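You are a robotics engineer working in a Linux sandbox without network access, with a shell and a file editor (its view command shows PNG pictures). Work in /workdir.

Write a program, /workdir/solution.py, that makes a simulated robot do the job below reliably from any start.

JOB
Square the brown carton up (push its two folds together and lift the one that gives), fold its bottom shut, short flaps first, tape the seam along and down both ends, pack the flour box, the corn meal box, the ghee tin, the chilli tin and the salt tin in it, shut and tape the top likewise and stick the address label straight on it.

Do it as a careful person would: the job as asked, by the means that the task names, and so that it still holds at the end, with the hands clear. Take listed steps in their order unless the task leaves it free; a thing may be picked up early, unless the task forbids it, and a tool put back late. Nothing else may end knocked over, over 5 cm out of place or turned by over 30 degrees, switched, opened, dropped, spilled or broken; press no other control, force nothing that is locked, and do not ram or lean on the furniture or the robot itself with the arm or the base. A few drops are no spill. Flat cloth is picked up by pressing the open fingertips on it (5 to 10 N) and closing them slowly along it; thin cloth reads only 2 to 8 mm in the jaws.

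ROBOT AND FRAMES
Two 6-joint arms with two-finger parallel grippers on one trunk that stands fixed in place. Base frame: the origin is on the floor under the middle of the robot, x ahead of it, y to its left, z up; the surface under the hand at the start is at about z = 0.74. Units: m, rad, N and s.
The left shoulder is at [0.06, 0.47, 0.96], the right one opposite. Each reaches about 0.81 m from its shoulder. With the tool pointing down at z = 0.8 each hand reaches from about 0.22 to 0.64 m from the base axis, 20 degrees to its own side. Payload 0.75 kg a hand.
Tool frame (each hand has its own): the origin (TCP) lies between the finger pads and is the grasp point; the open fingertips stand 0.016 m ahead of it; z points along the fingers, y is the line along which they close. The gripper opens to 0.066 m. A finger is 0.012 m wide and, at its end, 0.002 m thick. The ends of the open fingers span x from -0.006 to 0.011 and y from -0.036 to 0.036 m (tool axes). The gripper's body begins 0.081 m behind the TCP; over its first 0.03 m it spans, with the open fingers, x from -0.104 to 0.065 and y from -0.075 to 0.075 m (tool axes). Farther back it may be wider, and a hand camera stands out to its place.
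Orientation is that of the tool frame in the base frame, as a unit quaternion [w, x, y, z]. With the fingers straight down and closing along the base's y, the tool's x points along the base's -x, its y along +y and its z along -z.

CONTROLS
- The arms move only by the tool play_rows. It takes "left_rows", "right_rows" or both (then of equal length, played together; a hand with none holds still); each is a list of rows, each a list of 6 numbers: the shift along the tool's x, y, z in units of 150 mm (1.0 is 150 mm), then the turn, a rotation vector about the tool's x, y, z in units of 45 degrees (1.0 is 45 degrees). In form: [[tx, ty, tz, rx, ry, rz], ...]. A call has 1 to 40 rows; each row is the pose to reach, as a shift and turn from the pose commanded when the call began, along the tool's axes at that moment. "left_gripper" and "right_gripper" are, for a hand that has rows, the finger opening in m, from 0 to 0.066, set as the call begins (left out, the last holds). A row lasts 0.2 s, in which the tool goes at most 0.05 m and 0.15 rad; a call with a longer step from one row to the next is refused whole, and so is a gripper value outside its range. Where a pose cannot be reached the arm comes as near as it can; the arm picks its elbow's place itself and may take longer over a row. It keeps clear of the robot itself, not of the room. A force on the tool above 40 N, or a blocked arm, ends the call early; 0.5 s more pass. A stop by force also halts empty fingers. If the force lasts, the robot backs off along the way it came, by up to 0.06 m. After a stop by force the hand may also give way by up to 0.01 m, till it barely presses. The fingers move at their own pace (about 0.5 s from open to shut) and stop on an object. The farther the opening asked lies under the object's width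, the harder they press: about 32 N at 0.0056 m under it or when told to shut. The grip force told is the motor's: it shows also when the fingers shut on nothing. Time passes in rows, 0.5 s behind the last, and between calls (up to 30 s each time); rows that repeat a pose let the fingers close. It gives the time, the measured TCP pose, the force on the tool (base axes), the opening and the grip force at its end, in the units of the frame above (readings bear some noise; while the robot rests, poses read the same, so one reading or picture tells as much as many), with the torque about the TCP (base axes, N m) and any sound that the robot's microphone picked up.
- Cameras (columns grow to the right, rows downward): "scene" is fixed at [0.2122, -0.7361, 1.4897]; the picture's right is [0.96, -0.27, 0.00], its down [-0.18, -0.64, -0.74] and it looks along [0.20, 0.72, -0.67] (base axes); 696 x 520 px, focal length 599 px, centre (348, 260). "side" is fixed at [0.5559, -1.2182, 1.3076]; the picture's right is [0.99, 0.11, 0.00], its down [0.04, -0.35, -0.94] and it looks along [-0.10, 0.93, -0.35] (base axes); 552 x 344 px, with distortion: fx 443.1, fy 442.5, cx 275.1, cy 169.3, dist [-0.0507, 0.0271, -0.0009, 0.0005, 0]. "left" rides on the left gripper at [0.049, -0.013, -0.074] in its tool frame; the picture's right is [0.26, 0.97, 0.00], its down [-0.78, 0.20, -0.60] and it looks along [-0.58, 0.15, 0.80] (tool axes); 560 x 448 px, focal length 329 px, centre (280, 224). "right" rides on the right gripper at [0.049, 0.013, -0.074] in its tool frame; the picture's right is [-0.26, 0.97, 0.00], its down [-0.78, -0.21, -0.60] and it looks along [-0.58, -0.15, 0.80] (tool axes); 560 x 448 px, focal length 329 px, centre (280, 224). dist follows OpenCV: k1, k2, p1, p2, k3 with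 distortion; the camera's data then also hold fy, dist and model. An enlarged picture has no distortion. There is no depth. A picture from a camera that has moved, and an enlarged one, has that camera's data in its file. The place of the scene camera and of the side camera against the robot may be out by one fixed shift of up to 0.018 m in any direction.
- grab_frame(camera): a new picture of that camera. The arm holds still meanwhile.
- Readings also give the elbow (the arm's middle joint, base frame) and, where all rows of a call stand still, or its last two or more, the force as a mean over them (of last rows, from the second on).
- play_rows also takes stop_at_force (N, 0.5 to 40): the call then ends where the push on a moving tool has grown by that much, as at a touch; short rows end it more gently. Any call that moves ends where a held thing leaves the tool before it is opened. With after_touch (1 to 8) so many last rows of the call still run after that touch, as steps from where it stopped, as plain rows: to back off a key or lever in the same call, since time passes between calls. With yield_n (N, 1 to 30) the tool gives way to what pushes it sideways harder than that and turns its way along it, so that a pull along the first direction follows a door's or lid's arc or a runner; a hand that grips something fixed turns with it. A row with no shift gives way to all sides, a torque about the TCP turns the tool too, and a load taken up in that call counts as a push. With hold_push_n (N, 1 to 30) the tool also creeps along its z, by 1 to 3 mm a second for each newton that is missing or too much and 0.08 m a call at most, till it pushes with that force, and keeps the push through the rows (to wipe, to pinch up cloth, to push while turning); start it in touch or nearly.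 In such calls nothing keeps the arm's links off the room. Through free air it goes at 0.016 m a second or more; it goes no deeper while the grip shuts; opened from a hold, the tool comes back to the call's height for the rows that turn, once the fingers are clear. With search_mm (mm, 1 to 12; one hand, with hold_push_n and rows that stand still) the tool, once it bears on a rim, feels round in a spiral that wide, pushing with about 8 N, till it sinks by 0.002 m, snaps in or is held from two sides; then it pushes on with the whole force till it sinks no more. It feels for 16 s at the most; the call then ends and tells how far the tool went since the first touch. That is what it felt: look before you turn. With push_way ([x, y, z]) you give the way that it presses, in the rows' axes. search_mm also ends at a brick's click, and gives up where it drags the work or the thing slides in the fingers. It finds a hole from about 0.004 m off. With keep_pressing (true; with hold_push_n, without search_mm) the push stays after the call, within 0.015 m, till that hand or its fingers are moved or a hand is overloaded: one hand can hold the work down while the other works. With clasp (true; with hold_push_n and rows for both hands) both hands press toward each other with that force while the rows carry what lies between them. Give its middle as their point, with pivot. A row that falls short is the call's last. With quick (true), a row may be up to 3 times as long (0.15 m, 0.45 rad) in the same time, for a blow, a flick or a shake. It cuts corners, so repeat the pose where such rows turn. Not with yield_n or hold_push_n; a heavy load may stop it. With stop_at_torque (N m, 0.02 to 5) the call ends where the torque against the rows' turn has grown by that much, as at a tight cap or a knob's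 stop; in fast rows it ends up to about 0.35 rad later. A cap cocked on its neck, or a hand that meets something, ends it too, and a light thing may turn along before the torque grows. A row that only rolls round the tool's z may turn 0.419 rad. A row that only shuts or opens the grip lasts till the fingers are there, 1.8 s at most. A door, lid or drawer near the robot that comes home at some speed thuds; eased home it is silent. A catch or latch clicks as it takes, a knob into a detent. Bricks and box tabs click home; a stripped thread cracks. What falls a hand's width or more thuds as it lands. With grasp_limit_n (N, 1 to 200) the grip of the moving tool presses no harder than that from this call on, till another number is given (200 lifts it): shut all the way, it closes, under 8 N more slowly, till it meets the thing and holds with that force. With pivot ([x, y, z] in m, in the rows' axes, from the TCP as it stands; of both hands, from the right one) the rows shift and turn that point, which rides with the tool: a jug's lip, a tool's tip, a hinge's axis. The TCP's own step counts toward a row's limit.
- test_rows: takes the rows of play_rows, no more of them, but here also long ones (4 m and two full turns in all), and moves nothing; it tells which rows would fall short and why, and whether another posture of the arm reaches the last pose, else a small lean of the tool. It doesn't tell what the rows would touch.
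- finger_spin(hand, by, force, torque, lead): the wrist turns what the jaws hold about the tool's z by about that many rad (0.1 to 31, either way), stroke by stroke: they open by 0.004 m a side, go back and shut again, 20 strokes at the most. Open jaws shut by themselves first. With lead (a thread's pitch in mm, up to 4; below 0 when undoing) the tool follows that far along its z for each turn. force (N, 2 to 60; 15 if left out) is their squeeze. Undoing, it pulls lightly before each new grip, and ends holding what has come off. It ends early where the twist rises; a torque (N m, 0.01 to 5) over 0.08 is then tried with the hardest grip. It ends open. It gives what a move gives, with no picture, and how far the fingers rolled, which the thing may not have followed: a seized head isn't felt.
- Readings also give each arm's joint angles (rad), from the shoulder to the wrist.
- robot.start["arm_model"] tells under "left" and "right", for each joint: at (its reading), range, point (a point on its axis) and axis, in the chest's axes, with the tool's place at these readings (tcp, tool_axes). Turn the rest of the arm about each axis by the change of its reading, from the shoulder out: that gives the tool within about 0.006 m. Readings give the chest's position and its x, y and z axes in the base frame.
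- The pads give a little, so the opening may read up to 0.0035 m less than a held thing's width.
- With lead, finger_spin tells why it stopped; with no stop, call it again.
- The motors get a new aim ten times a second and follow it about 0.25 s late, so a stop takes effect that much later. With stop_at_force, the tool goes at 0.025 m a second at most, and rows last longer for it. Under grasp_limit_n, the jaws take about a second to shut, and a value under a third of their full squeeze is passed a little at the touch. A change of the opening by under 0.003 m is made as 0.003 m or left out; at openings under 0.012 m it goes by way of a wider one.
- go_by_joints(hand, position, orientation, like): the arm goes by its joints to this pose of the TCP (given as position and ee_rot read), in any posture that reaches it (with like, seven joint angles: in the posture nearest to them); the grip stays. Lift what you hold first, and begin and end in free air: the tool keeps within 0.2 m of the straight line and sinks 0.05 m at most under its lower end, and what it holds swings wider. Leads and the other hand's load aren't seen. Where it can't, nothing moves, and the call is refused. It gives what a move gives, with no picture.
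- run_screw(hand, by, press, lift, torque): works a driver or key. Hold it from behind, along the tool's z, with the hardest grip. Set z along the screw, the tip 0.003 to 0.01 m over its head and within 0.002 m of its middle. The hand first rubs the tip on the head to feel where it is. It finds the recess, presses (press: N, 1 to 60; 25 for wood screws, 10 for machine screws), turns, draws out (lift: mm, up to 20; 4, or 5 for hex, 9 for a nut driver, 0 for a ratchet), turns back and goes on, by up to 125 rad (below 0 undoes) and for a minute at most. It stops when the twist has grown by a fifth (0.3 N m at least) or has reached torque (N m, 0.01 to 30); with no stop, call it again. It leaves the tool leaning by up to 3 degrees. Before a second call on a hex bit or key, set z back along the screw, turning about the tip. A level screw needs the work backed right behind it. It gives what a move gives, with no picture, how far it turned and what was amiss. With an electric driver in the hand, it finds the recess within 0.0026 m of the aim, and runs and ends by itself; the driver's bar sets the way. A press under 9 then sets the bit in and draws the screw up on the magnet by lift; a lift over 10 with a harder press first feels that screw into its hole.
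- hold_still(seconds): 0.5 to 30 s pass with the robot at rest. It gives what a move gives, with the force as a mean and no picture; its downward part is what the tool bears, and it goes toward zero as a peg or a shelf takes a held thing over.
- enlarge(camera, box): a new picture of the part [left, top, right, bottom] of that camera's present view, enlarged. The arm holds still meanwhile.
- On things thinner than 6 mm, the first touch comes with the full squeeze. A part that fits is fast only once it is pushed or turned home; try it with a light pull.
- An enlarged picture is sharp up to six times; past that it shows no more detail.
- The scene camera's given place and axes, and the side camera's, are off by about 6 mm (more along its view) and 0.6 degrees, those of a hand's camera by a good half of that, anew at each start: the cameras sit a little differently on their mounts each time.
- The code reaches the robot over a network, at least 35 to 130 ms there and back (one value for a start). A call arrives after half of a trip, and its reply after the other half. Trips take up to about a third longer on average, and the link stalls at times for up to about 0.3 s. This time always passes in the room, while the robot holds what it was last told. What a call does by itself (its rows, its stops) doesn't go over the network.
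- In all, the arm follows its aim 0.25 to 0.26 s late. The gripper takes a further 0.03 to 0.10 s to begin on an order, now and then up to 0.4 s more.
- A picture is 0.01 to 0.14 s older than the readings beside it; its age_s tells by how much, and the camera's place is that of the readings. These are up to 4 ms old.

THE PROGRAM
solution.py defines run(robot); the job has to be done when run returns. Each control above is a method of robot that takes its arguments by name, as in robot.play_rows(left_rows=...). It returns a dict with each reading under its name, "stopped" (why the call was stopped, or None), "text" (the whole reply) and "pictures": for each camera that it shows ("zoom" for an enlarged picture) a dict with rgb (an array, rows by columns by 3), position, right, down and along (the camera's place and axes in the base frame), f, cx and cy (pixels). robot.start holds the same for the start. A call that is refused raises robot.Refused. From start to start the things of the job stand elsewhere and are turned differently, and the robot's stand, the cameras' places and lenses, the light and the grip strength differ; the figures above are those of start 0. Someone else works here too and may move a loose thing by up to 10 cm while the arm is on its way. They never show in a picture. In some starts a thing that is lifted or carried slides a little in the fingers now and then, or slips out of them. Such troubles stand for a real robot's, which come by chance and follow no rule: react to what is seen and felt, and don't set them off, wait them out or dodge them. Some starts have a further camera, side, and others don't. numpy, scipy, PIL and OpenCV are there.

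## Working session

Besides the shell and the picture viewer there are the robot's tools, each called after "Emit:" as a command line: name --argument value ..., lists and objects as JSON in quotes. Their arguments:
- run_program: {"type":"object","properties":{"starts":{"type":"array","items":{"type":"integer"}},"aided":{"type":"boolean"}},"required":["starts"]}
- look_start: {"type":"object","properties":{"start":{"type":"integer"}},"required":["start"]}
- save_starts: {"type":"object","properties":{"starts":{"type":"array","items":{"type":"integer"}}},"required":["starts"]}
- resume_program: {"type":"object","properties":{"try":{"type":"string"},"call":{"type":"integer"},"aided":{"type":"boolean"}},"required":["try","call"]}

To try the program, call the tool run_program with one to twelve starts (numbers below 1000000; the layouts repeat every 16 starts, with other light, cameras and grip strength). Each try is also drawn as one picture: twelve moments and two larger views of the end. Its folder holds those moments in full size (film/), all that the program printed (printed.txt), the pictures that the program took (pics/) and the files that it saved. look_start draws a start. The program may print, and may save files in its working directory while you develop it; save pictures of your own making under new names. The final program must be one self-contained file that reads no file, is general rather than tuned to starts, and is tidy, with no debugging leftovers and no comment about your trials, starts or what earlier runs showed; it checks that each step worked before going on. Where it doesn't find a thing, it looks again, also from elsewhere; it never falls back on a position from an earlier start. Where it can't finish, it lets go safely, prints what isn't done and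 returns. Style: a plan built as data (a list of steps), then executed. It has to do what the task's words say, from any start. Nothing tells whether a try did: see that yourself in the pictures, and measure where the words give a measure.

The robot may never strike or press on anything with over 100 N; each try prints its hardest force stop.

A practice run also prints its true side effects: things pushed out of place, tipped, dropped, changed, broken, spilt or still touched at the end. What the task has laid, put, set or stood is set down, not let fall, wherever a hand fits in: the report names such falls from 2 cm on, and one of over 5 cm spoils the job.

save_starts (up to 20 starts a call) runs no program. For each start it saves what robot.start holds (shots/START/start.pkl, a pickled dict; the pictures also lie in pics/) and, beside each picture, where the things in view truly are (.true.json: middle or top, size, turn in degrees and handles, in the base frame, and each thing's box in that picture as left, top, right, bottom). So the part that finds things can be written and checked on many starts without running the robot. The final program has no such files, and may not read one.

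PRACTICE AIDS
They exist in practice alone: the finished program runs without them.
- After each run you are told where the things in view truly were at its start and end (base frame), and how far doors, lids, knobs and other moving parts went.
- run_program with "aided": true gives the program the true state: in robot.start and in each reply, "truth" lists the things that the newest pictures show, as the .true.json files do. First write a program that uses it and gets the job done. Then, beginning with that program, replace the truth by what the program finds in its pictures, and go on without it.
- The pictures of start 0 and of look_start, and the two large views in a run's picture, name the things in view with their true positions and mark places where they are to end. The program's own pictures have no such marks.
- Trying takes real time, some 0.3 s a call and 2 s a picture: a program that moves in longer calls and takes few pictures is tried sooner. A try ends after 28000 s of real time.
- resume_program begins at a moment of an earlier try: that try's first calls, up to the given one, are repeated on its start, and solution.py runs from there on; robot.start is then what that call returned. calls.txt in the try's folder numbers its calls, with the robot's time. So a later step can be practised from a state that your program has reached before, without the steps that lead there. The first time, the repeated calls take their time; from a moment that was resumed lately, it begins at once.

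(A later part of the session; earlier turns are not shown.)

Emit:
resume_program --try "102_start2" --call 183 --aided true

```text
start 2: the program ran to its end; ended at 510 s after 86 calls; force stops 0; side effects: kit carton back bottom is still touched; kit gun is still touched; picture: runs/104_start2/film.png
truly, at the start (base frame, m): brown carton middle [0.37, 0.205, 0.742], turned -90.0 degrees; flour box middle [0.495, 0.374, 0.761], turned 74.0 degrees; brown carton inside top [0.325, 0.205, 0.818], turned -90.0 degrees; corn meal box middle [0.442, 0.542, 0.761], turned -91.0 degrees; ghee tin middle [0.342, 0.431, 0.761], turned 68.0 degrees; chilli tin middle [0.23, 0.383, 0.758], turned -97.0 degrees; salt tin middle [0.267, 0.513, 0.758], turned -13.0 degrees; address label middle [0.475, -0.31, 0.815], turned -90.0 degrees; brown carton back bottom flap middle [0.281, 0.055, 0.751], turned to 0.0 degrees (shut 90.0, open 0.0); brown carton back wall middle [0.37, 0.055, 0.751], turned to 178.0 degrees (shut 90.0, open 0.0); brown carton right wall middle [0.37, 0.025, 0.744], turned to 2.0 degrees (shut 90.0, open 0.0); brown carton front bottom flap middle [0.281, 0.205, 0.742], turned to 0.0 degrees (shut 90.0, open 0.0); brown carton back top flap middle [0.459, 0.055, 0.751], turned to 0.0 degrees (shut 90.0, open 0.0); brown carton left bottom flap middle [0.285, 0.235, 0.748], turned to 0.0 degrees (shut 90.0, open 0.0); brown carton left wall middle [0.37, 0.235, 0.748], turned to 2.0 degrees (shut 90.0, open 0.0); red tape gun middle [0.384, -0.151, 0.769], turned 10.0 degrees
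truly, at the end (base frame, m): brown carton middle [0.308, -0.02, 0.866], turned -26.0 degrees; flour box middle [0.495, 0.374, 0.761], turned 74.0 degrees; brown carton inside top [0.342, 0.049, 0.911], turned -26.0 degrees; corn meal box middle [0.442, 0.542, 0.761], turned -91.0 degrees; ghee tin middle [0.342, 0.431, 0.761], turned 68.0 degrees; chilli tin middle [0.23, 0.383, 0.758], turned -97.0 degrees; salt tin middle [0.267, 0.513, 0.758], turned -13.0 degrees; address label middle [0.475, -0.31, 0.815], turned -90.0 degrees; brown carton back bottom flap middle [0.359, 0.084, 0.917], turned to 90.5 degrees (shut 90.0, open 0.0); brown carton back wall middle [0.376, 0.118, 0.866], turned to 90.3 degrees (shut 90.0, open 0.0); red tape gun middle [0.445, -0.019, 1.161], turned -66.0 degrees; brown carton right bottom flap middle [0.404, 0.019, 0.911], turned to 93.6 degrees (shut 90.0, open 0.0); brown carton front bottom flap middle [0.325, 0.014, 0.917], turned to 90.5 degrees (shut 90.0, open 0.0); brown carton right wall middle [0.438, 0.002, 0.866], turned to 89.7 degrees (shut 90.0, open 0.0); brown carton back top flap middle [0.376, 0.117, 0.778], turned to 1.0 degrees (shut 90.0, open 0.0); brown carton right top flap middle [0.438, 0.002, 0.782], turned to -0.0 degrees (shut 90.0, open 0.0)
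truly, parts that move: brown carton back bottom flap turns from 90 (shut) to 0 (open) degrees: 0 at the start, 0 to 90.6 on the way, 90.5 at the end; brown carton back wall turns from 90 (shut) to 0 (open) degrees: 178 at the start, 90.3 to 178 on the way, 90.3 at the end; brown carton right wall turns from 90 (shut) to 0 (open) degrees: 2 at the start, 2 to 89.7 on the way, 89.7 at the end; brown carton front bottom flap turns from 90 (shut) to 0 (open) degrees: 0 at the start, 0 to 90.6 on the way, 90.5 at the end; brown carton back top flap turns from 90 (shut) to 0 (open) degrees: 0 at the start, 0 to 2.3 on the way, 1 at the end; brown carton left bottom flap turns from 90 (shut) to 0 (open) degrees: 0 at the start, 0 to 93.4 on the way, 93.4 at the end; brown carton left wall turns from 90 (shut) to 0 (open) degrees: 2 at the start, 2 to 2 on the way, 2 at the end; brown carton right bottom flap turns from 90 (shut) to 0 (open) degrees: 92.2 at the start, 92.2 to 93.6 on the way, 93.6 at the end
```

```bash
cd /workdir/dev; ./lg 104 120 | grep -v '^     Bb' | sed 's/ F \[.*//'; ls /workdir/runs/104_start2/pics | grep png | tr '\n' ' '
```

```text
/workdir/runs/104_start2
resumed at step 8 412.8 412.8
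== 8 x (call 183, 413 s, view 0)
   [-150,8,-20] p-4   read [-151,11,-20] g21.9 true [-154,3,-18] tz -0.03 phi -4
   [-140,8,-85] p-4   read [-139,9,-92] g21.9 true [-141,1,-90] tz -0.03 phi -4
   [-125,8,-80] p-4   read [-123,8,-87] g21.9 true [-125,-1,-86] tz -0.03 phi -4
   [-122,8,-80] p-4 3  read [-117,9,-86] g22.0 true [-124,2,-87] tz -0.02 phi -3
   [-122,8,-80] p-4 6  read [-99,7,-84] g23.5 true [-124,-1,-89] tz -0.03 phi 0
   [-122,8,-76] p-4 6  read [-99,7,-80] g23.5 true [-122,1,-85] tz -0.02 phi 0
   [-122,8,-72] p-4 6  read [-99,6,-75] g23.5 true [-124,-3,-80] tz -0.03 phi 1
   [-122,8,-68] p-4 6  read [-100,4,-69] g23.5 true [-123,-4,-74] tz -0.03 phi 0
   [-122,8,-64] p-4 6  read [-99,5,-67] g23.5 true [-123,-4,-72] tz -0.03 phi 0
   [-122,8,-60] p-4 6  read [-99,5,-62] g23.4 true [-124,-3,-68] tz -0.03 phi 1
   [-122,8,-56] p-4 6  read [-99,4,-55] g23.4 true [-124,-5,-60] tz -0.04 phi 1
   [-122,8,-52] p-4 6  read [-99,4,-52] g23.4 true [-124,-5,-57] tz -0.04 phi 1
      heard rip 424.9
   [-122,8,-48] p-4 6  read [-98,4,-47] g23.4 true [-122,-5,-51] tz -0.04 phi 0
   [-122,8,-44] p-4 6  read [-98,3,-43] g23.4 true [-122,-5,-48] tz -0.04 phi 0
   [-122,8,-40] p-4 6  read [-99,4,-37] g23.4 true [-124,-5,-42] tz -0.04 phi 1
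      heard rip 427.4
   [-122,8,-36] p-4 6  read [-98,3,-33] g23.4 true [-123,-5,-38] tz -0.04 phi 1
   [-122,8,-32] p-4 6  read [-99,3,-30] g23.4 true [-123,-5,-36] tz -0.04 phi 1
   [-122,8,-28] p-4 6  read [-98,3,-24] g23.4 true [-122,-4,-28] tz -0.04 phi 1
   [-122,8,-24] p-4 6  read [-98,3,-17] g23.4 true [-122,-4,-21] tz -0.04 phi 1
   [-122,8,-20] p-4 6  read [-98,3,-17] g23.4 true [-123,-4,-22] tz -0.03 phi 1
   [-122,8,-16] p-4 6  read [-98,3,-16] g23.4 true [-123,-4,-21] tz -0.03 phi 1
      heard rip 431.9
   [-122,8,-12] p-4 6  read [-98,3,-10] g23.4 true [-122,-5,-14] tz -0.04 phi 1
   [-122,8,-8] p-4 6  read [-98,3,-6] g23.4 true [-123,-4,-10] tz -0.03 phi 1
   [-124,8,-8] p-4   read [-127,6,-7] g21.9 true [-130,0,-8] tz -0.04 phi -3
   [-124,8,20] p4   read [-121,10,16] g21.9 true [-124,4,15] tz -0.02 phi 4
   [-100,8,25] p11   read [-98,7,20] g21.9 true [-101,-1,19] tz -0.02 phi 11
      heard rip 439.3
   [-100,8,13] p11  -6 read [-98,7,13] g21.9 true [-100,2,12] tz -0.02 phi 11
   [-90,8,13] p11  -6 read [-96,10,13] g21.9 true [-98,4,12] tz -0.02 phi 12
   [-80,8,13] p11  -6 read [-87,10,12] g21.9 true [-89,4,12] tz -0.02 phi 12
      heard rip 442.2
   [-70,8,13] p11  -6 read [-76,9,13] g21.9 true [-79,4,12] tz -0.02 phi 12
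      heard rip 443.2
   [-60,8,13] p11  -6 read [-69,10,13] g21.9 true [-70,4,12] tz -0.02 phi 12
back up one
   [-75,8,30] p11   read [-76,10,33] g21.9 true [-78,5,33] tz -0.02 phi 12
   [-85,8,25] p11   read [-87,8,25] g21.9 true [-89,3,25] tz -0.02 phi 12
      heard rip 446.8
   [-85,8,13] p11  -6 read [-86,6,12] g21.9 true [-89,5,12] tz 0.00 phi 12
   [-75,8,13] p11  -6 read [-82,7,12] g21.9 true [-82,7,12] tz 0.02 phi 12
      heard rip 448.7
   [-65,8,13] p11  -6 read [-69,9,12] g21.9 true [-70,8,12] tz 0.02 phi 12
   [-55,8,13] p11  -6 read [-61,10,12] g21.9 true [-62,9,12] tz 0.02 phi 12
      heard rip 450.6
   [-45,8,13] p11  -6 read [-52,10,12] g21.9 true [-53,9,12] tz 0.02 phi 12
skip one
   [-55,8,30] p11   read [-55,9,42] g21.9 true [-58,6,42] tz -0.02 phi 12
   [-35,8,25] p11   read [-34,8,30] g21.9 true [-35,7,30] tz 0.00 phi 11
      heard rip 464.0
   [-35,8,13] p11  -6 read [-33,9,12] g21.9 true [-33,9,12] tz 0.02 phi 11
   [-20,8,13] p11  -6 read [-28,9,12] g21.9 true [-29,9,12] tz 0.02 phi 12
   [-10,8,13] p11  -6 read [-19,11,12] g21.9 true [-18,11,12] tz 0.02 phi 12
lateral
      heard rip 467.3
   [-20,8,30] p11   read [-20,8,41] g21.9 true [-22,9,40] tz -0.00 phi 11
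   [-5,34,25] p11   read [-5,34,20] g21.9 true [-6,34,20] tz 0.02 phi 12
   [-5,34,13] p11  -6 read [-3,31,12] g21.9 true [-3,34,12] tz 0.02 phi 11
   [-5,30,22] p11   read [-5,32,20] g21.9 true [-4,32,20] tz 0.02 phi 11
   [-5,30,13] p11  -6 read [-3,28,12] g21.9 true [-3,30,12] tz 0.02 phi 11
   [-5,26,22] p11   read [-6,27,21] g21.9 true [-6,30,21] tz 0.03 phi 11
   [-5,26,13] p11  -6 read [-4,23,12] g21.9 true [-4,28,12] tz 0.03 phi 11
   [-5,22,22] p11   read [-5,23,21] g21.9 true [-6,26,21] tz 0.04 phi 11
   [-5,22,13] p11  -6 read [-5,21,12] g21.9 true [-5,26,12] tz 0.04 phi 11
   [-5,18,22] p11   read [-7,21,24] g21.9 true [-7,25,24] tz 0.04 phi 11
   [-5,18,13] p11  -6 read [-5,16,12] g21.9 true [-5,22,13] tz 0.04 phi 11
   [-5,14,22] p11   read [-8,14,22] g21.9 true [-8,21,22] tz 0.05 phi 11
   [-5,14,13] p11  -6 read [-4,11,11] g21.9 true [-5,22,13] tz 0.07 phi 11
   [-5,10,22] p11   read [-6,10,21] g21.9 true [-6,21,23] tz 0.07 phi 11
   [-5,10,13] p11  -6 read [-3,9,11] g21.9 true [-3,19,13] tz 0.07 phi 11
   [0,8,30] p11   read [-1,10,30] g21.9 true [-1,22,32] tz 0.08 phi 11
   [12,-18,25] p11   read [12,-18,23] g21.9 true [10,-8,24] tz 0.07 phi 11
   [12,-18,22] p11   read [12,-18,19] g21.9 true [9,-5,21] tz 0.09 phi 12
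      heard rip 489.9
   [12,-18,13] p11  -6 read [14,-20,11] g21.9 true [13,-6,13] tz 0.09 phi 11
   [12,-14,22] p11   read [11,-12,16] g21.9 true [9,2,19] tz 0.10 phi 12
   [12,-14,13] p11  -6 read [13,-13,11] g21.9 true [13,2,13] tz 0.10 phi 11
   [12,-10,22] p11   read [12,-9,21] g21.9 true [11,6,23] tz 0.10 phi 11
   [12,-10,13] p11  -6 read [14,-12,10] g21.9 true [12,4,13] tz 0.10 phi 11
   [12,-6,22] p11   read [13,-4,16] g21.9 true [13,12,19] tz 0.12 phi 11
   [12,-6,13] p11  -6 read [14,-6,10] g21.9 true [15,12,13] tz 0.12 phi 11
   [12,-2,22] p11   read [13,-2,21] g21.9 true [12,16,24] tz 0.12 phi 11
   [12,-2,13] p11  -6 read [15,-6,10] g21.9 true [15,16,14] tz 0.13 phi 11
   [12,2,22] p11   read [13,2,18] g21.9 true [12,22,21] tz 0.14 phi 11
   [12,2,13] p11  -6 read [15,1,9] g21.9 true [14,23,14] tz 0.14 phi 11
   [12,8,40] p11   read [14,10,37] g21.9 true [14,32,41] tz 0.15 phi 11
   [-45,8,70] p11   read [-46,9,69] g21.9 true [-45,30,73] tz 0.14 phi 11
      heard snap 509.9
   [-100,8,90] p11   read [-100,13,91] g21.9 true [-99,36,96] tz 0.14 phi 11
== 9 park (call 269, 510 s, view 4)
223_left.png 224_right.png 270_left.png 306_left.png 311_scene.png 312_zoom.png 
```

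```bash
cd /workdir/dev; python3 mont.py l -c 3 -s 1 270 306 312
```

```text
/workdir/runs/104_start2 3 (520, 2088, 3)
```

View /tmp/m.png

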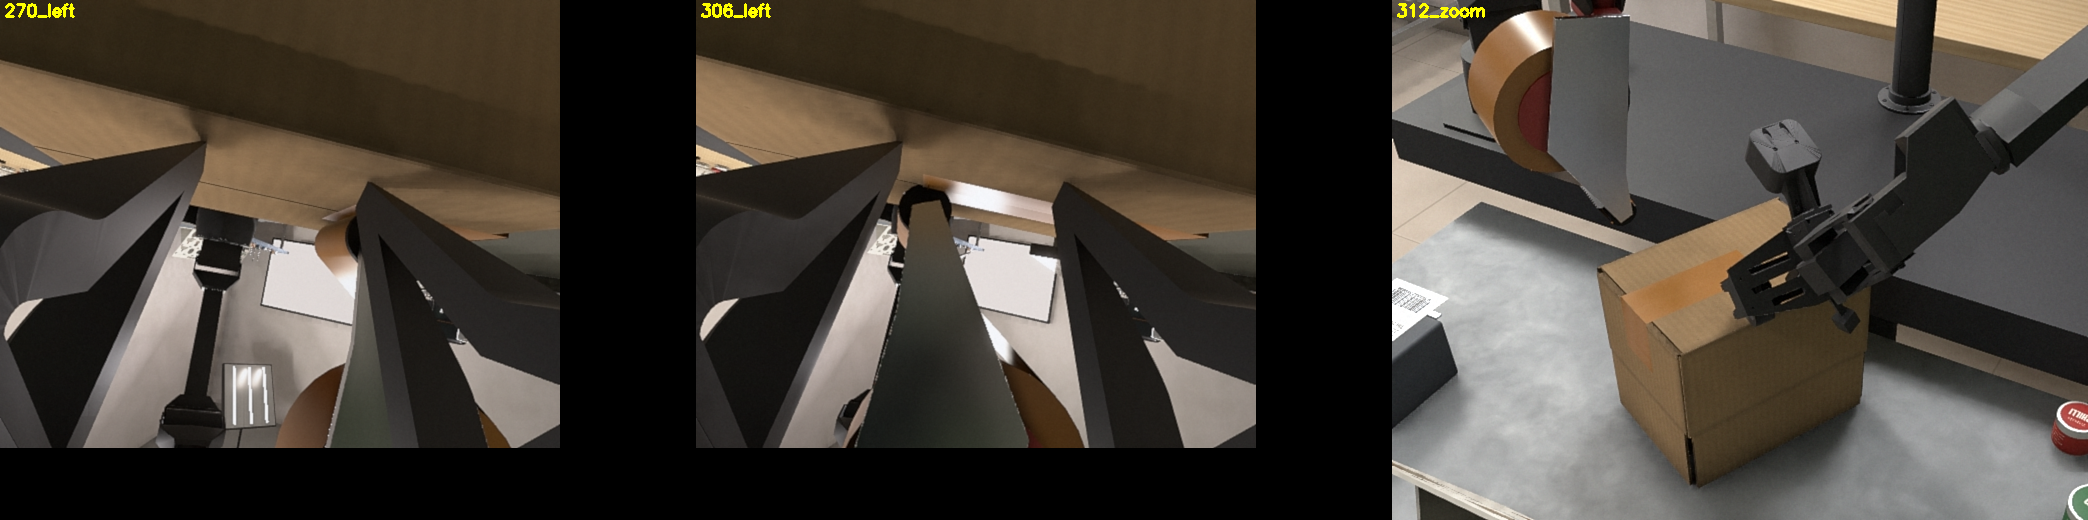

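```bash
cd /workdir/dev; head -c 600 /workdir/runs/101_start14/calls.txt; echo; grep -n "45[5-9]\.\|46[0-2]\." /workdir/runs/101_start14/calls.txt | cut -c1-300; cat j1.py; cat /tmp/t1.py; cat dry.py | head -60
```

```text
1 1.5 s play_rows
2 4.1 s play_rows
3 4.9 s play_rows
4 8.9 s play_rows
5 8.9 s grab_frame
6 13.0 s play_rows
7 16.8 s play_rows
8 16.9 s grab_frame
9 20.7 s play_rows
10 27.0 s play_rows
11 27.1 s grab_frame
12 28.7 s play_rows
13 28.8 s grab_frame
14 32.2 s play_rows
15 32.3 s grab_frame
16 35.0 s play_rows
17 35.0 s grab_frame
18 42.6 s play_rows
19 42.7 s grab_frame
20 45.0 s play_rows
21 45.1 s grab_frame
22 48.1 s play_rows
23 48.2 s grab_frame
24 50.4 s play_rows
25 56.7 s play_rows
26 56.8 s grab_frame
27 58.4 s play_rows
28 58.4 s grab_frame
29 60.1 s play_rows
30 60.1 s grab_frame
31
203:203 456.5 s play_rows
204:204 456.5 s grab_frame
205:205 459.0 s play_rows
206:206 460.8 s play_rows
207:207 460.9 s grab_frame
208:208 462.1 s play_rows
209:209 462.2 s grab_frame


# ---------------------------------------------------------------- room to work

BOX_DISCS = [(x, 0, 0.036, 0.042) for x in (-0.027, 0, 0.027)]
DISCS = {
    "flour box": BOX_DISCS, "corn meal box": BOX_DISCS,
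    "ghee tin": [(0, 0, 0.027, 0.042)], "chilli tin": [(0, 0, 0.023, 0.036)], "salt tin": [(0, 0, 0.023, 0.036)],
    "tape gun": [(0.035, 0.009, 0.056, 0.058), (0.1, -0.03, 0.025, 0.058), (0.14, -0.05, 0.018, 0.058)]
    + [(x, -0.017, 0.015, 0.046) for x in np.arange(-0.145, -0.02, 0.02)],
    "label": [(0.026, 0, 0.08, 0.078), (-0.03, 0, 0.048, 0.078)],
}
HAND_AT_GUN = np.array([[x, 0.04, 0] for x in (-0.06, -0.08, -0.1)])
FINGERS = np.array([[x, s * y, z] for s in (-1, 1) for x, y, z in ((0, 0.036, TIP), (0.011, 0.038, 0), (-0.011, 0.038, 0),
                                                                   (0.018, 0.044, -0.025), (-0.018, 0.044, -0.025), (0, 0.055, -0.05))])


def discs(job, names):
    """These things as upright discs: x, y, radius and top."""
    return np.array([[*at(job.spots[name], [x, y, 0])[:2], r, TABLE + top] for name in names for x, y, r, top in DISCS[name]] + [[9, 9, 0, 0]])


def clearance(points, obstacles):
    beside = np.linalg.norm(points[..., None, :2] - obstacles[:, :2], axis=-1) - obstacles[:, 2]
    return np.maximum(beside, points[..., None, 2] - obstacles[:, 3]).min((-1, -2))


def rim_points(long, wide, z=0.0):
    """Points round a rectangle."""
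    ts = np.linspace(-0.5, 0.5, 9)
    return np.array([[long * a, wide * b, z] for t in ts for s in (-0.5, 0.5) for a, b in ((t, s), (s, t))])


def hand_points(poses):
    return np.concatenate([at(T, np.vstack([FINGERS, HAND[2:]])) for T in poses])


Work = collections.namedtuple("Work", "left right outline support uses_gun", defaults=[False])


def margins(job, work, frames):
    """By how much, at each of these frames, the work stays in reach, on the table and clear of gun, label and robot."""
    frames = np.array(frames)
    world = lambda p: np.einsum("nij,pj->npi", frames[:, :3, :3], np.array(p)) + frames[:, None, :3, 3]
    outline = world(work.outline)
    points = np.concatenate([outline, world(hand_points(work.left + work.right))], 1)
    reach = [REACH - np.linalg.norm(world([at(T, [0, 0, -0.2]) for T in poses]) - arm.shoulder, axis=2).max(1)
             for arm, poses in zip(job.arms, (work.left, work.right)) if poses]
    if work.uses_gun:
        reach.append(clearance(outline, np.array([[*p[:2], 0.018, 9] for p in at(job.spots["tape gun"], HAND_AT_GUN)])))
    return np.array(reach + [frames[:, 0, 3] - job.near - work.support, job.far + 0.01 - outline[..., 0].max(1),
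                             np.maximum(points[..., 0] - PLATFORM, points[..., 2] - 0.84).min(1) - 0.005,
                             clearance(points, discs(job, ("tape gun", "label"))) - 0.008])


def suits(job, work, F):
    return margins(job, work, [F]).min() > 0


def site(job, work, yaws, liked):
    """The frame that leaves the work the widest margin and, of those with enough, lies nearest to the one liked."""
    frames = [level([x, y, TABLE], rad(a)) for x in np.arange(job.near + work.support - 0.02, job.far - 0.1, 0.01)
              for y in np.arange(-0.08, 0.22, 0.01) for a in yaws]
    least = np.concatenate([margins(job, work, frames[i:i + 200]).min(0) for i in range(0, len(frames), 200)])
    far = [np.linalg.norm(F[:2, 3] - liked[:2, 3]) + 0.15 * abs(wrap(yaw_of(F) - yaw_of(liked))) for F in frames]
    best = frames[np.argmax(np.minimum(least, 0.012) - 0.05 * np.array(far))]
    log("   site", mm(best[:2, 3]), round(deg(yaw_of(best))), mm(margins(job, work, [best])[:, 0]))  #D
    return best


# ---------------------------------------------------------------- the goods

def facing(job, name, lean):
    """The frame of one of the goods, turned as far as it looks the same, that leaves the hand most room."""
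    F, L = job.spots[name], job.L
    home = math.atan2(*(L.shoulder - F[:3, 3])[1::-1])
    turns = np.radians(range(-90, 91, 15)) if "tin" in name else wrap(yaw_of(F) - home + np.array([0, math.pi]))
    others = discs(job, [other for other in job.spots if other != name])
    if job.upright:
        others = np.vstack([others, [[*p[:2], 0.01, TABLE + 0.15] for p in at(job.box, rim_points(0.33, 0.27))]])

    def merit(turn):
        T = level(F[:3, 3], home + turn) @ grip_of(name, lean)
        return min(clearance(hand_points([T]), others), REACH - L.span(T), 0.015) - 0.005 * abs(turn)

    return level(F[:3, 3], home + max(turns, key=merit))


def within_reach(job, T):
    """T, leant by up to 8 degrees about the fingertips if that brings the wrist within reach."""
    out = np.cross(UP, T[:3, 3] - job.L.shoulder)
    for lean in (0, 3, 6, 8):
        leant = swung(T, at(T, [0, 0, TIP]), out, -rad(lean))
        if job.L.span(leant) < REACH - 0.005:
            break
    return leant


def above(arm, T, height):
    """T raised by height, and drawn in toward the shoulder as far as the arm needs."""
    return arm.drawn_in(shifted(T, height * UP), REACH)


def draw_near(job, name):
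    """Slide a thing that is out of the grip's reach toward the shoulder, with the shut fingers on its top."""
    L, F = job.L, job.spots[name]
    out = unit((F[:3, 3] - L.shoulder) * [1, 1, 0])
    T = tip(F[:3, 3] + THINGS[name].size[2] * UP, axes(slant(38, out), x=-out))
    way = np.linalg.norm((F[:3, 3] - L.shoulder)[:2]) - 0.56
    job.ready(L, [shifted(T, 0.08 * UP - 0.06 * out), T, shifted(T, -way * out)])
    job.move({L: shifted(T, 0.02 * UP)}, grips={L: 0})
    job.settle(L)
    job.move({L: T}, pushes={L: -5 * UP}, step=0.008)
    job.move({L: shifted(T, -way * out)}, pushes={L: -5 * UP - 3 * out}, step=0.01)
    job.move({L: shifted(L.aim, 0.08 * UP)}, grips={L: 0.066})
    job.spots[name] = shifted(F, -way * out)


def pick(job, name, lean):
    """Take one of the goods in the left hand. Returns its frame as it was taken and the tool's pose in that, or None."""
    L, H = job.L, grip_of(name, lean)
    seek(job, name)
    F = facing(job, name, lean)
    if L.span(within_reach(job, F @ H)) > REACH + 0.004:
        return draw_near(job, name)
    T = within_reach(job, F @ H)
    job.ready(L, [above(L, T, 0.15), T])
    job.move({L: above(L, T, 0.05)}, grips={L: 0.066})
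    F = track(name, job.view(L), F)
    if F is None:
        job.move({L: above(L, T, 0.15)})
        return None
    job.spots[name], T = F, within_reach(job, F @ H)
    job.settle(L)
    job.move({L: [above(L, T, 0.035), T]}, step=0.012)
    brief("at " + name, "L", False)  #D
    if abs(L.lag[2]) < 0.008:
        job.move({}, grips={L: 0}, rest=5, grasp_limit_n=15)
        brief("shut", "L", False)  #D
        if holds(job, name):
            return F, shifted(inv(F) @ T, -(L.lag @ F[:3, :3]) * [1, 0, 1])
    job.move({}, grips={L: 0.066}, rest=2)
    job.move({L: above(L, T, 0.15)})
    return None


def holds(job, name):
    return abs(job.L.gap - THINGS[name].size[1] + 0.001) < 0.005


def set_down(job, name, goal, H, height):
    """Lower what the left hand holds at H from this height to the frame goal(), and let go there. Returns whether it could."""
    L = job.L
    for _ in range(3):
        for _ in range(2):
            G = goal()
            T, rise = within_reach(job, G @ H), TABLE + height - G[2, 3]
            job.ready(L, [above(L, T, rise), T])
            if not holds(job, name):
                return False
        job.settle(L)
        job.move({L: shifted(T, 0.006 * UP)}, step=0.012)
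        job.move({L: T}, pushes={L: -2.5 * UP}, step=0.008, rest=1)
        brief("down " + name, "L")  #D
        if not holds(job, name):
            return False
        if L.tips[2] < at(T, [0, 0, TIP])[2] + 0.02:
            L.hold(None)
            job.move({L: L.T}, grips={L: min(L.gap + 0.01, 0.066)}, rest=2)
            job.move({L: above(L, T, 0.05)}, step=0.015)
            job.move({L: above(L, T, max(rise, 0.12))})
            job.spots[name] = G
            return True
        job.move({L: above(L, T, rise)}, step=0.02)
    return False


def transfer(job, name, goal, lean, height):
    """Bring one of the goods to the frame goal(its present frame), over everything up to this height."""
    L = job.L
    for _ in range(6):
        F, H = pick(job, name, lean) or (None, None)
        if F is None:
            continue
        L.hold(1.2)
        job.move({L: above(L, F @ H, 0.03)}, step=0.012)
        if holds(job, name):
            job.move({L: above(L, F @ H, height)}, step=0.02)
        if holds(job, name) and set_down(job, name, lambda: goal(F), H, height):
            return
        if holds(job, name):
            set_down(job, name, lambda: F, H, height)
        L.hold(None)
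        job.move({L: above(L, L.aim, max(TABLE + 0.2 - L.tips[2], 0.0))}, grips={L: 0.066})
    raise Trouble(f"the {name} could not be picked up and carried")


def set_aside(job, name, taken, box):
    """Move one of the goods to the nearest spot that is clear of the points taken, of the box and of the others."""
    def goal(F):
        others = discs(job, [other for other in GOODS if other != name])
        size = THINGS[name].size[0] / 2
        spots = np.array([[x, y, TABLE] for x in np.arange(max(job.near + 0.02 + size, 0.27), 0.58, 0.01)
                          for y in np.arange(0.3, job.left - 0.02 - size, 0.01)])
        gaps = np.minimum.reduce([clearance(spots[:, None], others) - size - 0.035,
                                  np.linalg.norm(spots[:, None, :2] - taken[:, :2], axis=2).min(1) - size - 0.025,
                                  np.linalg.norm(spots[:, None, :2] - box[:, :2], axis=2).min(1) - 0.11])
        best = np.argmax(np.minimum(gaps, 0.015) - 0.03 * np.linalg.norm(spots - F[:3, 3], axis=1))
        log("   aside", name, mm(spots[best]), mm(gaps[best]))  #D
        return level(spots[best], yaw_of(F))

    transfer(job, name, goal, 0, 0.065)
import sys, os
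sys.argv = ['dry.py']
exec(open('/workdir/dev/dry.py').read())
def setup(k, stop):
    G = {'__name__': 'solution'}; exec(compile(open('/workdir/solution.py').read() + open('/workdir/dev/dryhook.py').read() + f"\nSTOP={stop}\n", 'solution.py', 'exec'), G)
    f = Fake(k); G['run'](f); return G, G['JOB'][0]
"""dry.py START... : runs /workdir/solution.py on a stand-in robot that only follows its aims"""
import sys, pickle, glob, json, os, numpy as np
from scipy.spatial.transform import Rotation
class Fake:
    class Refused(Exception): pass
    def __init__(s, k):
        s.start = pickle.load(open(f'/workdir/shots/{k}/start.pkl', 'rb')); T = {}
        for f in glob.glob(f'/workdir/shots/{k}/pics/*.true.json'):
            for t in json.load(open(f))['things']: T[t['name']] = t
        s.start['truth'] = list(T.values()); s.r = dict(s.start); s.n = s.pics = s.rows = 0; s.dry = True; s.k = k
    def reply(s, **more):
        s.n += 1; r = dict(s.r); r.update(stopped=None, text='', heard=None, pictures={}); r['clock'] = s.r['clock'] + 0.7
        for a in s.bot.arms:
            q, miss = a.ik(a.aim, a.q_aim)
            step = len([l for l in open('log.txt') if l.startswith('==')]) + 1 if miss > 1e-3 else 0
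            if miss > 1e-3 and step not in s.__dict__.setdefault('told', set()): s.told.add(step); print(step, 'DRY: unreachable', a.name, round(miss, 3), np.round(a.aim[:3, 3], 3), np.round(q, 2))
            T = a.fk(q)[0]; x, y, z, w = Rotation.from_matrix(T[:3, :3]).as_quat()
            r[a.name + '_position'] = T[:3, 3].tolist(); r[a.name + '_ee_rot'] = [w, x, y, z]; r[a.name + '_joint angles'] = list(q[:2]) + [0] + list(q[2:])
        r.update(more); s.r = r; return r
    def play_rows(s, **k):
        more = {}
        for n in ('left', 'right'):
            if n + '_rows' in k:
                R = np.array([[0] * 6] + k[n + '_rows']); assert 1 < len(R) <= 41
                assert np.linalg.norm(np.diff(R[:, :3], axis=0), axis=1).max() * 0.15 <= 0.05
                Q = Rotation.from_rotvec(R[:, 3:] * np.pi / 4); assert (Q[:-1].inv() * Q[1:]).magnitude().max() <= 0.15
                rows = len(R) - 1
            if n + '_gripper' in k: assert 0 <= k[n + '_gripper'] <= 0.066, k[n + '_gripper']; more[n + '_finger_gap'] = max(k[n + '_gripper'], 0.002)
        s.rows += rows; s.r['clock'] += 0.2 * rows
        return s.reply(**more)
    def go_by_joints(s, **k): s.r['clock'] += 1; return s.reply()
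    def hold_still(s, seconds): return s.reply()
    def test_rows(s, **k): return s.reply()
    def grab_frame(s, camera): s.pics += 1; return dict(pictures={camera: s.start['pictures'][camera]}, truth=s.start['truth'], stopped=None, text='')
    def enlarge(s, camera, box): s.pics += 1; return dict(pictures={'zoom': s.start['pictures'][camera]}, truth=s.start['truth'], stopped=None, text='')
os.makedirs('/tmp/dry', exist_ok=True); os.chdir('/tmp/dry')
for k in sys.argv[1:]:
    G = {'__name__': 'solution'}; exec(compile(open('/workdir/solution.py').read() + open('/workdir/dev/dryhook.py').read(), 'solution.py', 'exec'), G)
    f = Fake(int(k)); G['run'](f); L = open('log.txt').read(); print(f'start {k}: {f.n} calls, {f.r["clock"]:.0f} s', len([l for l in L.splitlines() if 'aside' in l]), [l for l in L.splitlines() if l.startswith('==')][-1][:30])
```

```bash
cd /workdir/dev; cat j2.py; cat dryhook.py
```

```text
# ---------------------------------------------------------------- squaring the carton up

def make_room(job):
    """Choose where each part of the job is done, and set aside the goods that stand in the way."""
    F, sites = job.box, job.sites
    sites["squaring"] = F if ready_to_square(job) else site(job, SQUARING, range(-105, -74, 10), F)
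    sites["bottom"] = site(job, TAPING[HIGH], range(155, 171, 5), level([job.near + 0.14, 0.02, TABLE], rad(155)))
    sites["shutting"] = site(job, SHUTTING, [90], sites["bottom"])
    sites["packing"] = site(job, PACKING, range(135, 171, 5), sites["bottom"])
    sites["top"] = site(job, TAPING[LOW], range(135, 171, 5), sites["packing"])
    sites["label"] = site(job, LABELLING, range(135, 171, 5), sites["top"])
    names = in_the_way(job)
    for name in names:
        taken, box = room_needed(job)
        set_aside(job, name, taken[taken[:, 2] < TABLE + 0.06], box)
    if names:
        measure_flat(job)


def room_needed(job):
    """Points that the carton and the left hand will take up in squaring it, and the rim of the open box in packing it."""
    sites = job.sites
    return (np.vstack([at(C, SQUARING.outline) for C in sliding_way(job, job.box, sites["squaring"])]
                      + [at(sites["squaring"], hand_points(SQUARING.left)), at(sites["shutting"], rim_points(0.26, 0.3))]),
            at(sites["packing"], rim_points(0.33, 0.27)))


def in_the_way(job, margin=0.015):
    """The goods that stand too near the room needed, from left to right."""
    taken, box = room_needed(job)
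    return [name for name in sorted(GOODS, key=lambda name: -job.spots[name][1, 3])
            if clearance(taken, discs(job, [name])) < margin or np.linalg.norm(box - job.spots[name][:3, 3], axis=1).min() < 0.075 + margin]


def ready_to_square(job):
    return suits(job, SQUARING, job.box) and abs(wrap(yaw_of(job.box) + math.pi / 2)) < rad(20)


def sliding_way(job, F, goal):
    """Frames from F to goal on which the flat carton stays off the table's far part."""
    way = [blend(F, goal, s) for s in np.linspace(0, 1, 9)]
    return [shifted(C, min(0, job.far + 0.003 - at(C, FLAT)[..., 0].max()) * X) for C in way]


def slide_flat(job):
    """Slide and turn the flat carton, with both hands pressing on it, to where it can be squared up."""
    for _ in range(6):
        F, goal = job.box, job.sites["squaring"]
        if ready_to_square(job):
            return
        turn = np.clip(wrap(yaw_of(goal) - yaw_of(F)), -1.2, 1.2)
        way = sliding_way(job, F, level(goal[:3, 3], yaw_of(F) + turn))
        across = F[:3, :3].T @ heading(math.pi / 2 - turn / 2)

        def hand(arm, C, z=0.0):
            p = at(C, np.clip(0.13 * arm.side * across - 0.03 * F[0, :3], [-0.14, -0.09, 0], [0.14, 0.09, 0])) + (0.008 + z) * UP
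            out = (p - arm.shoulder) * [1, 1, 0]
            return tip(p, axes(slant(np.interp(np.linalg.norm(out), [0.55, 0.7], [12, 36]), unit(out)), x=-out))

        for arm in job.arms:
            job.ready(arm, [hand(arm, F, 0.13)] + [hand(arm, C) for C in way])
        job.move({arm: hand(arm, F, 0.025) for arm in job.arms}, grips={job.L: 0, job.R: 0})
        job.settle(*job.arms)
        job.move({arm: hand(arm, F) for arm in job.arms}, pushes={arm: -6 * UP for arm in job.arms}, step=0.01)
        drag = {arm: 2.5 * unit(hand(arm, way[-1])[:3, 3] - hand(arm, way[-2])[:3, 3] + 1e-6) - 6 * UP for arm in job.arms}
        job.move({arm: [hand(arm, C) for C in way[1:]] for arm in job.arms}, pushes=drag, step=0.012, rest=1)
        brief("slid")  #D
        job.move({arm: hand(arm, way[-1], 0.015) for arm in job.arms}, step=0.008)
        job.move({arm: hand(arm, way[-1], 0.15) for arm in job.arms}, grips={job.L: 0.066, job.R: 0.066})
        job.box = way[-1]
        measure_flat(job)
    if margins(job, SQUARING, [job.box]).min() < -0.012:
        raise Trouble("the flat carton could not be slid to a clear place")


def lift_fold(job, lean):
    """Push the folds together, lift the one that gives and lead it up till the walls stand. Returns whether they do."""
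    L, R, F = job.L, job.R, job.box
    ex = F[:3, 0]
    left, right = lambda *how: F @ behind_fold(*how), lambda angle, out=0, up=0: F @ on_fold(angle, out, up, lean)
    span = lambda: np.linalg.norm(R.tips - L.tips)

    def lead(angles, force, down, step=0.01):
        low = angles[0] < 20
        stopped = job.move({L: [left(a) for a in angles], R: [right(a) for a in angles]}, step=step, rest=int(low),
                           pushes={L: force * ex - 1.5 * low * UP, R: -force * ex - down * UP})
        brief(f"to{angles[-1]} span={mm(span())} slack={mm((R.lag - L.lag) @ ex)}")  #D
        return not stopped and (R.lag - L.lag) @ ex < 0.022

    job.ready(L, [left(2, 0.01, 0.12), left(2), left(90)])
    job.ready(R, [right(2, 0.007, 0.12), right(2), right(94), right(137)])
    job.move({L: left(2, 0.01, 0.015), R: right(2, 0.007, 0.015)}, grips={L: 0.04, R: HOOK})
    job.settle(L, R)
    job.move({L: left(2, 0.008), R: right(2, 0.007)}, pushes={L: -1.5 * UP, R: -2 * UP}, step=0.008, rest=1)
    held, flat = lead([2], 8, 1.5, 0.008), span()
    if held and lead([10], 17, 0, 0.006) and lead([25, 35], 7, 2):
        if span() > flat - 0.008:
            lead([2], 4, 0)
        elif lead([45], 5, 3) and lead([58, 70, 80, 92], 4, 5):
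            return True
    job.move({arm: shifted(arm.aim, -0.025 * arm.side * ex) for arm in job.arms}, step=0.008)
    job.move({arm: shifted(arm.aim, 0.18 * UP) for arm in job.arms})
    return False


def break_in(job):
    """Lead the lifted fold on past square and hold it there, so that the walls stay standing."""
    L, R, F = job.L, job.R, job.box
    ex = F[:3, 0]
    job.move({R: F @ on_fold(94)}, pushes={R: -4 * ex - 8 * UP}, rest=1)
    brief("press")  #D
    job.move({L: [shifted(L.aim, -0.03 * ex + 0.04 * UP), shifted(L.aim, -0.14 * ex + 0.2 * UP)]})
    job.move({R: [F @ on_fold(a) for a in np.linspace(94, 137, 6)]}, pushes={R: -6 * UP}, step=0.008)
    brief("over")  #D
    job.wait(8)
    job.move({R: [F @ on_fold(a) for a in np.linspace(137, 94, 6)]}, pushes={R: -3 * UP}, step=0.008)
    brief("back")  #D
    job.move({R: [shifted(R.aim, 0.03 * ex + 0.012 * UP), shifted(R.aim, 0.05 * ex + 0.08 * UP)]}, step=0.012)
    brief("free")  #D


def tube(values):
    return placed(carton([0] * 4, [0] * 4, values[3], LYING))(values)


def square_up(job):
    slide_flat(job)
    F = job.box
    lifted = lift_fold(job, (13, 18, 10, 22, 15)[job.attempt])
    if lifted:
        break_in(job)
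    job.move({}, grips={job.L: 0.066, job.R: 0.066})
    guess = values_of(shifted(F, 0.08 * F[:3, 0])) + [0.2] if lifted else values_of(F) + [rad(88)]
    job.shear = measure(job, tube, guess, [0.03, 0.03, 0.15, 0.4], 0.15 * lifted, [3])[3]
    state("tube")  #D


# ---------------------------------------------------------------- turning and moving the box

def tumbling(E, goal, middle):
    """Frames on which the box turns about its middle from E to goal, just off the table."""
    corners = slab([0, 0, middle], [0.217, 0.157, 2 * middle])
    way = [blend(E @ pose(middle * UP), goal @ pose(middle * UP), s) @ pose(-middle * UP) for s in np.linspace(0, 1, 7)]
    return [shifted(C, (TABLE + 0.018 - at(C, corners)[:, 2].min()) * UP) for C in way] + [goal]


def carry_by_flap(job, arm, H, way):
    """Pinch a flap, with the tool at H in the box's frame, and lead the box through the frames of way."""
    poses = [C @ H for C in way]
    job.ready(arm, [shifted(backed(poses[0], 0.075), 0.06 * UP), backed(poses[0], 0.07)] + poses)
    job.move({arm: backed(poses[0], 0.065)}, grips={arm: 0.055})
    job.settle(arm)
    job.move({arm: poses[0]}, step=0.015)
    job.move({}, grips={arm: 0}, rest=3, grasp_limit_n=200)
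    brief("pinch", arm.name[0].upper())  #D
    held = 0.0006 < arm.gap < 0.007 and not job.move({arm: poses[1:-1]}, step=0.015, turn=0.08)
    brief("over", arm.name[0].upper())  #D
    if held:
        job.move({arm: poses[-1]}, step=0.008, rest=1)
        brief("down", arm.name[0].upper())  #D
    job.move({}, grips={arm: 0.035}, rest=2)
    job.move({arm: [backed(arm.aim, 0.07), shifted(backed(arm.aim, 0.08), 0.04 * UP)]}, step=0.02)
    job.move({}, grips={arm: 0.066})
    return held


def clasp(job, hand, way, gap):
    """Take the box between both hands, at hand(side, away) in its frame, and lead it through the frames of way."""
    arms = job.arms
    hands = lambda C, away=0: {arm: C @ hand(arm.side, away) for arm in arms}
    squeeze = lambda C: {arm: 6 * (hands(C)[arm] - hands(C, 1)[arm])[:3, 3] for arm in arms}
    for arm in arms:
        beside = hands(way[0], 0.035)[arm]
        job.ready(arm, [shifted(beside, 0.12 * UP), beside] + [hands(C)[arm] for C in way])
    job.move(hands(way[0], 0.03), grips={arm: gap for arm in arms})
    job.settle(*arms)
    job.move(hands(way[0]), pushes=squeeze(way[0]), step=0.01)
    brief("clasp")  #D
    held = sum(arm.lag @ arm.push / 6 for arm in arms) > -0.014
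    if held:
        job.move({arm: [hands(C)[arm] for C in way[1:-1]] for arm in arms}, pushes=squeeze(way[-1]), step=0.015, turn=0.08)
        brief("over")  #D
        job.move(hands(way[-1]), pushes=squeeze(way[-1]), step=0.008, turn=0.08)
        brief("down")  #D
    C = way[-1 if held else 0]
    job.move(hands(C, 0.015), step=0.006)
    job.move({arm: [T, shifted(T, (TABLE + 0.27 - T[2, 3]) * UP)] for arm, T in hands(C, 0.045).items()})
    job.move({}, grips={arm: 0.066 for arm in arms})
    return held


def stand_up(job):
    """Stand the tube on its top flaps, so that its bottom is up."""
    E, goal = job.box @ lying(job.shear), job.sites["shutting"]
    if clasp(job, at_tube, [E] + tumbling(E, goal, 0.1275), 0.042):
        measure_box(job, goal, 0, 0)
    else:
        job.shear = measure(job, tube, values_of(job.box) + [job.shear], [0.03, 0.03, 0.15, 0.4], 0.15, [3])[3]


def shift_open_box(job, name, work):
    """Carry the box, bottom up, by a long flap to the site of this name unless it is near enough."""
    goal = job.sites[name]
    for _ in range(3):
        B = job.box
        if abs(wrap(yaw_of(B) - yaw_of(goal))) < rad(9) and (suits(job, work, B) or apart(B, goal)[0] < 0.008):
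            return
        way = [B] + [shifted(blend(B, goal, s), 0.012 * UP) for s in np.linspace(0, 1, 5)] + [goal]
        measure_box(job, goal if carry_by_flap(job, job.L, ON_LONG_FLAP, way) else B, 0, job.flaps[2:].mean())
    if margins(job, work, [job.box]).min() < -0.015:
        raise Trouble("the box could not be brought to a good place")


# ---------------------------------------------------------------- flaps

def follow(job, arms, stages, place, normal, force=None):
    """Lead hands through stages (angle, more force), each pushing along its normal with what it takes to keep up."""
    force = force or {arm: 0.0 for arm in arms}
    for angle, more in stages:
        n = {arm: normal(arm, angle) for arm in arms}
        if job.move({arm: place(arm, angle) for arm in arms}, pushes={arm: (force[arm] + more) * n[arm] for arm in arms}, step=0.012):
            raise Trouble("a hand was stopped at a flap")
        for arm in arms:
            force[arm] = np.clip(force[arm] + more + 0.8 * (arm.lag @ n[arm]) / arm.give(n[arm]), 0, 14)
        state(f"{angle} " + " ".join(f"{force[arm]:.1f} {mm(arm.lag)}" for arm in arms)) if VERBOSE or (angle, more) == stages[-1] else 0  #D
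    return force


def inward(B, kind):
    """The way to push a flap shut, by hand and angle."""
    return lambda arm, a: B[:3, :3] @ -(math.cos(rad(max(a, 0))) * outward(kind, arm.side) + math.sin(rad(max(a, 0))) * UP)


FOLDING = [(0, 1), (8, 4), (16, 1), (25, 0), (35, 0), (48, 0), (62, 0), (76, 0), (90, 0)]


def fold_bottom(job, kind, beyond, hold):
    """Fold a pair of the bottom's flaps in and on through the angles beyond, and hold them there for some seconds."""
    B, arms = job.box, job.arms
    place = lambda arm, angle, off=0.005: B @ bottom_flap(kind, arm.side, angle, off)
    for arm in arms:
        job.ready(arm, [shifted(place(arm, 0, 0.035), 0.05 * UP)] + [place(arm, a) for a in [0, 45, 90] + beyond])
    job.move({arm: place(arm, 0, 0.03) for arm in arms}, grips={arm: 0.05 * (kind == "long") for arm in arms})
    job.settle(*arms)
    follow(job, arms, FOLDING + [(a, 0) for a in beyond], place, inward(B, kind))
    job.wait(hold)
    back = [(120, 0.005), (90, 0.005), (80, 0.03)] if kind == "short" else [(60, 0.005), (30, 0.02), (10, 0.035)]
    job.move({arm: [place(arm, *way) for way in back] for arm in arms}, step=0.02)
    job.move({arm: shifted(arm.aim, (TABLE + 0.29 - arm.tips[2]) * UP) for arm in arms})
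    job.move({}, grips={arm: 0.066 for arm in arms})
    state("off")  #D


def fold_bottom_short(job):
    shift_open_box(job, "shutting", SHUTTING)
    fold_bottom(job, "short", [105, 120, 135, 150], 10)
    measure_box(job, job.box, 0, 88)


def fold_bottom_long(job):
    if abs(job.flaps[0]) < 15:
        shift_open_box(job, "bottom", TAPING[HIGH])
    fold_bottom(job, "long", [90], 6)
    measure_box(job, job.box, 48, 88)

def dry_hook(job):
    """stand-ins for everything that needs the real world"""
    G = globals()
    EDGE=[.27,.261,.175,.22,.28,.27,.22,.165,.18,.27,.18,.335,.228,.255,.318,.273]
    GUN={0:(.53,-.24,0),1:(.478,-.258,2),2:(.384,-.151,10),3:(.424,-.199,0),4:(.47,-.2,10),5:(.51,-.235,10),6:(.40,-.21,20),7:(.40,-.27,5),8:(.506,-.183,-1),9:(.51,-.24,15),10:(.47,-.25,0),11:(.6,-.18,3),12:(.515,-.269,-1),13:(.48,-.25,15),14:(.534,-.151,10),15:(.463,-.239,16)}
    i = job.robot.r.k
    c = true('brown carton') or dict(centre=[.376,.085],yaw=-91); y = rad(c['yaw'])
    job.box = level([*(np.array(c['centre'][:2])+0.075*heading(y)[:2]),TABLE],y); job.near=max(EDGE[i],0.17); job.far=max(job.near+0.36,at(job.box,FLAT)[...,0].max()); job.left=0.62
    for n in GOODS:
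        t = true(n) or dict(centre=[0.45,0.45],yaw=0); job.spots[n] = level([*t['centre'][:2],TABLE],rad(t['yaw']+90))
    g=GUN[i]; job.spots['tape gun']=level([*g[:2],TABLE],rad(g[2])); t=true('address label'); job.spots['label']=level([*t['centre'][:2],TABLE],rad(t['yaw']+90))
    job.park(); G['FIRST'] = 2
    G['find'] = lambda name, views, allowed: job.spots[name] if views else None
    G['track'] = lambda name, view, F: F
    G['swing'] = lambda score, x, hinges: x; G['coverage'] = lambda *a: 0; G['PLAN'] = [s._replace(worked=lambda job: True) if 'tape' in s.name or 'label' in s.name else s for s in PLAN]
    G['shows'] = G['holds'] = G['holds_gun'] = lambda *a: True
    for k in ('check_flat', 'check_spot', 'check_box', 'check_gun', 'check_roller', 'check_label', 'state', 'brief'): G[k] = lambda *a, **k: 0
    G['fit'] = lambda shape, guess, *a, **k: (np.array(guess, float), 1.0, 100)
    G['cardboard'] = lambda v: v
    class V:
        arm = None; n = 0; rgb = np.zeros((2, 2, 3), np.uint8); f = centre = reading = q = mount = 0
    Job.view = lambda s, arm: type("W", (V,), dict(arm=arm))(); G["standing"] = lambda job: lambda v: np.zeros((1, 8, 3))
```

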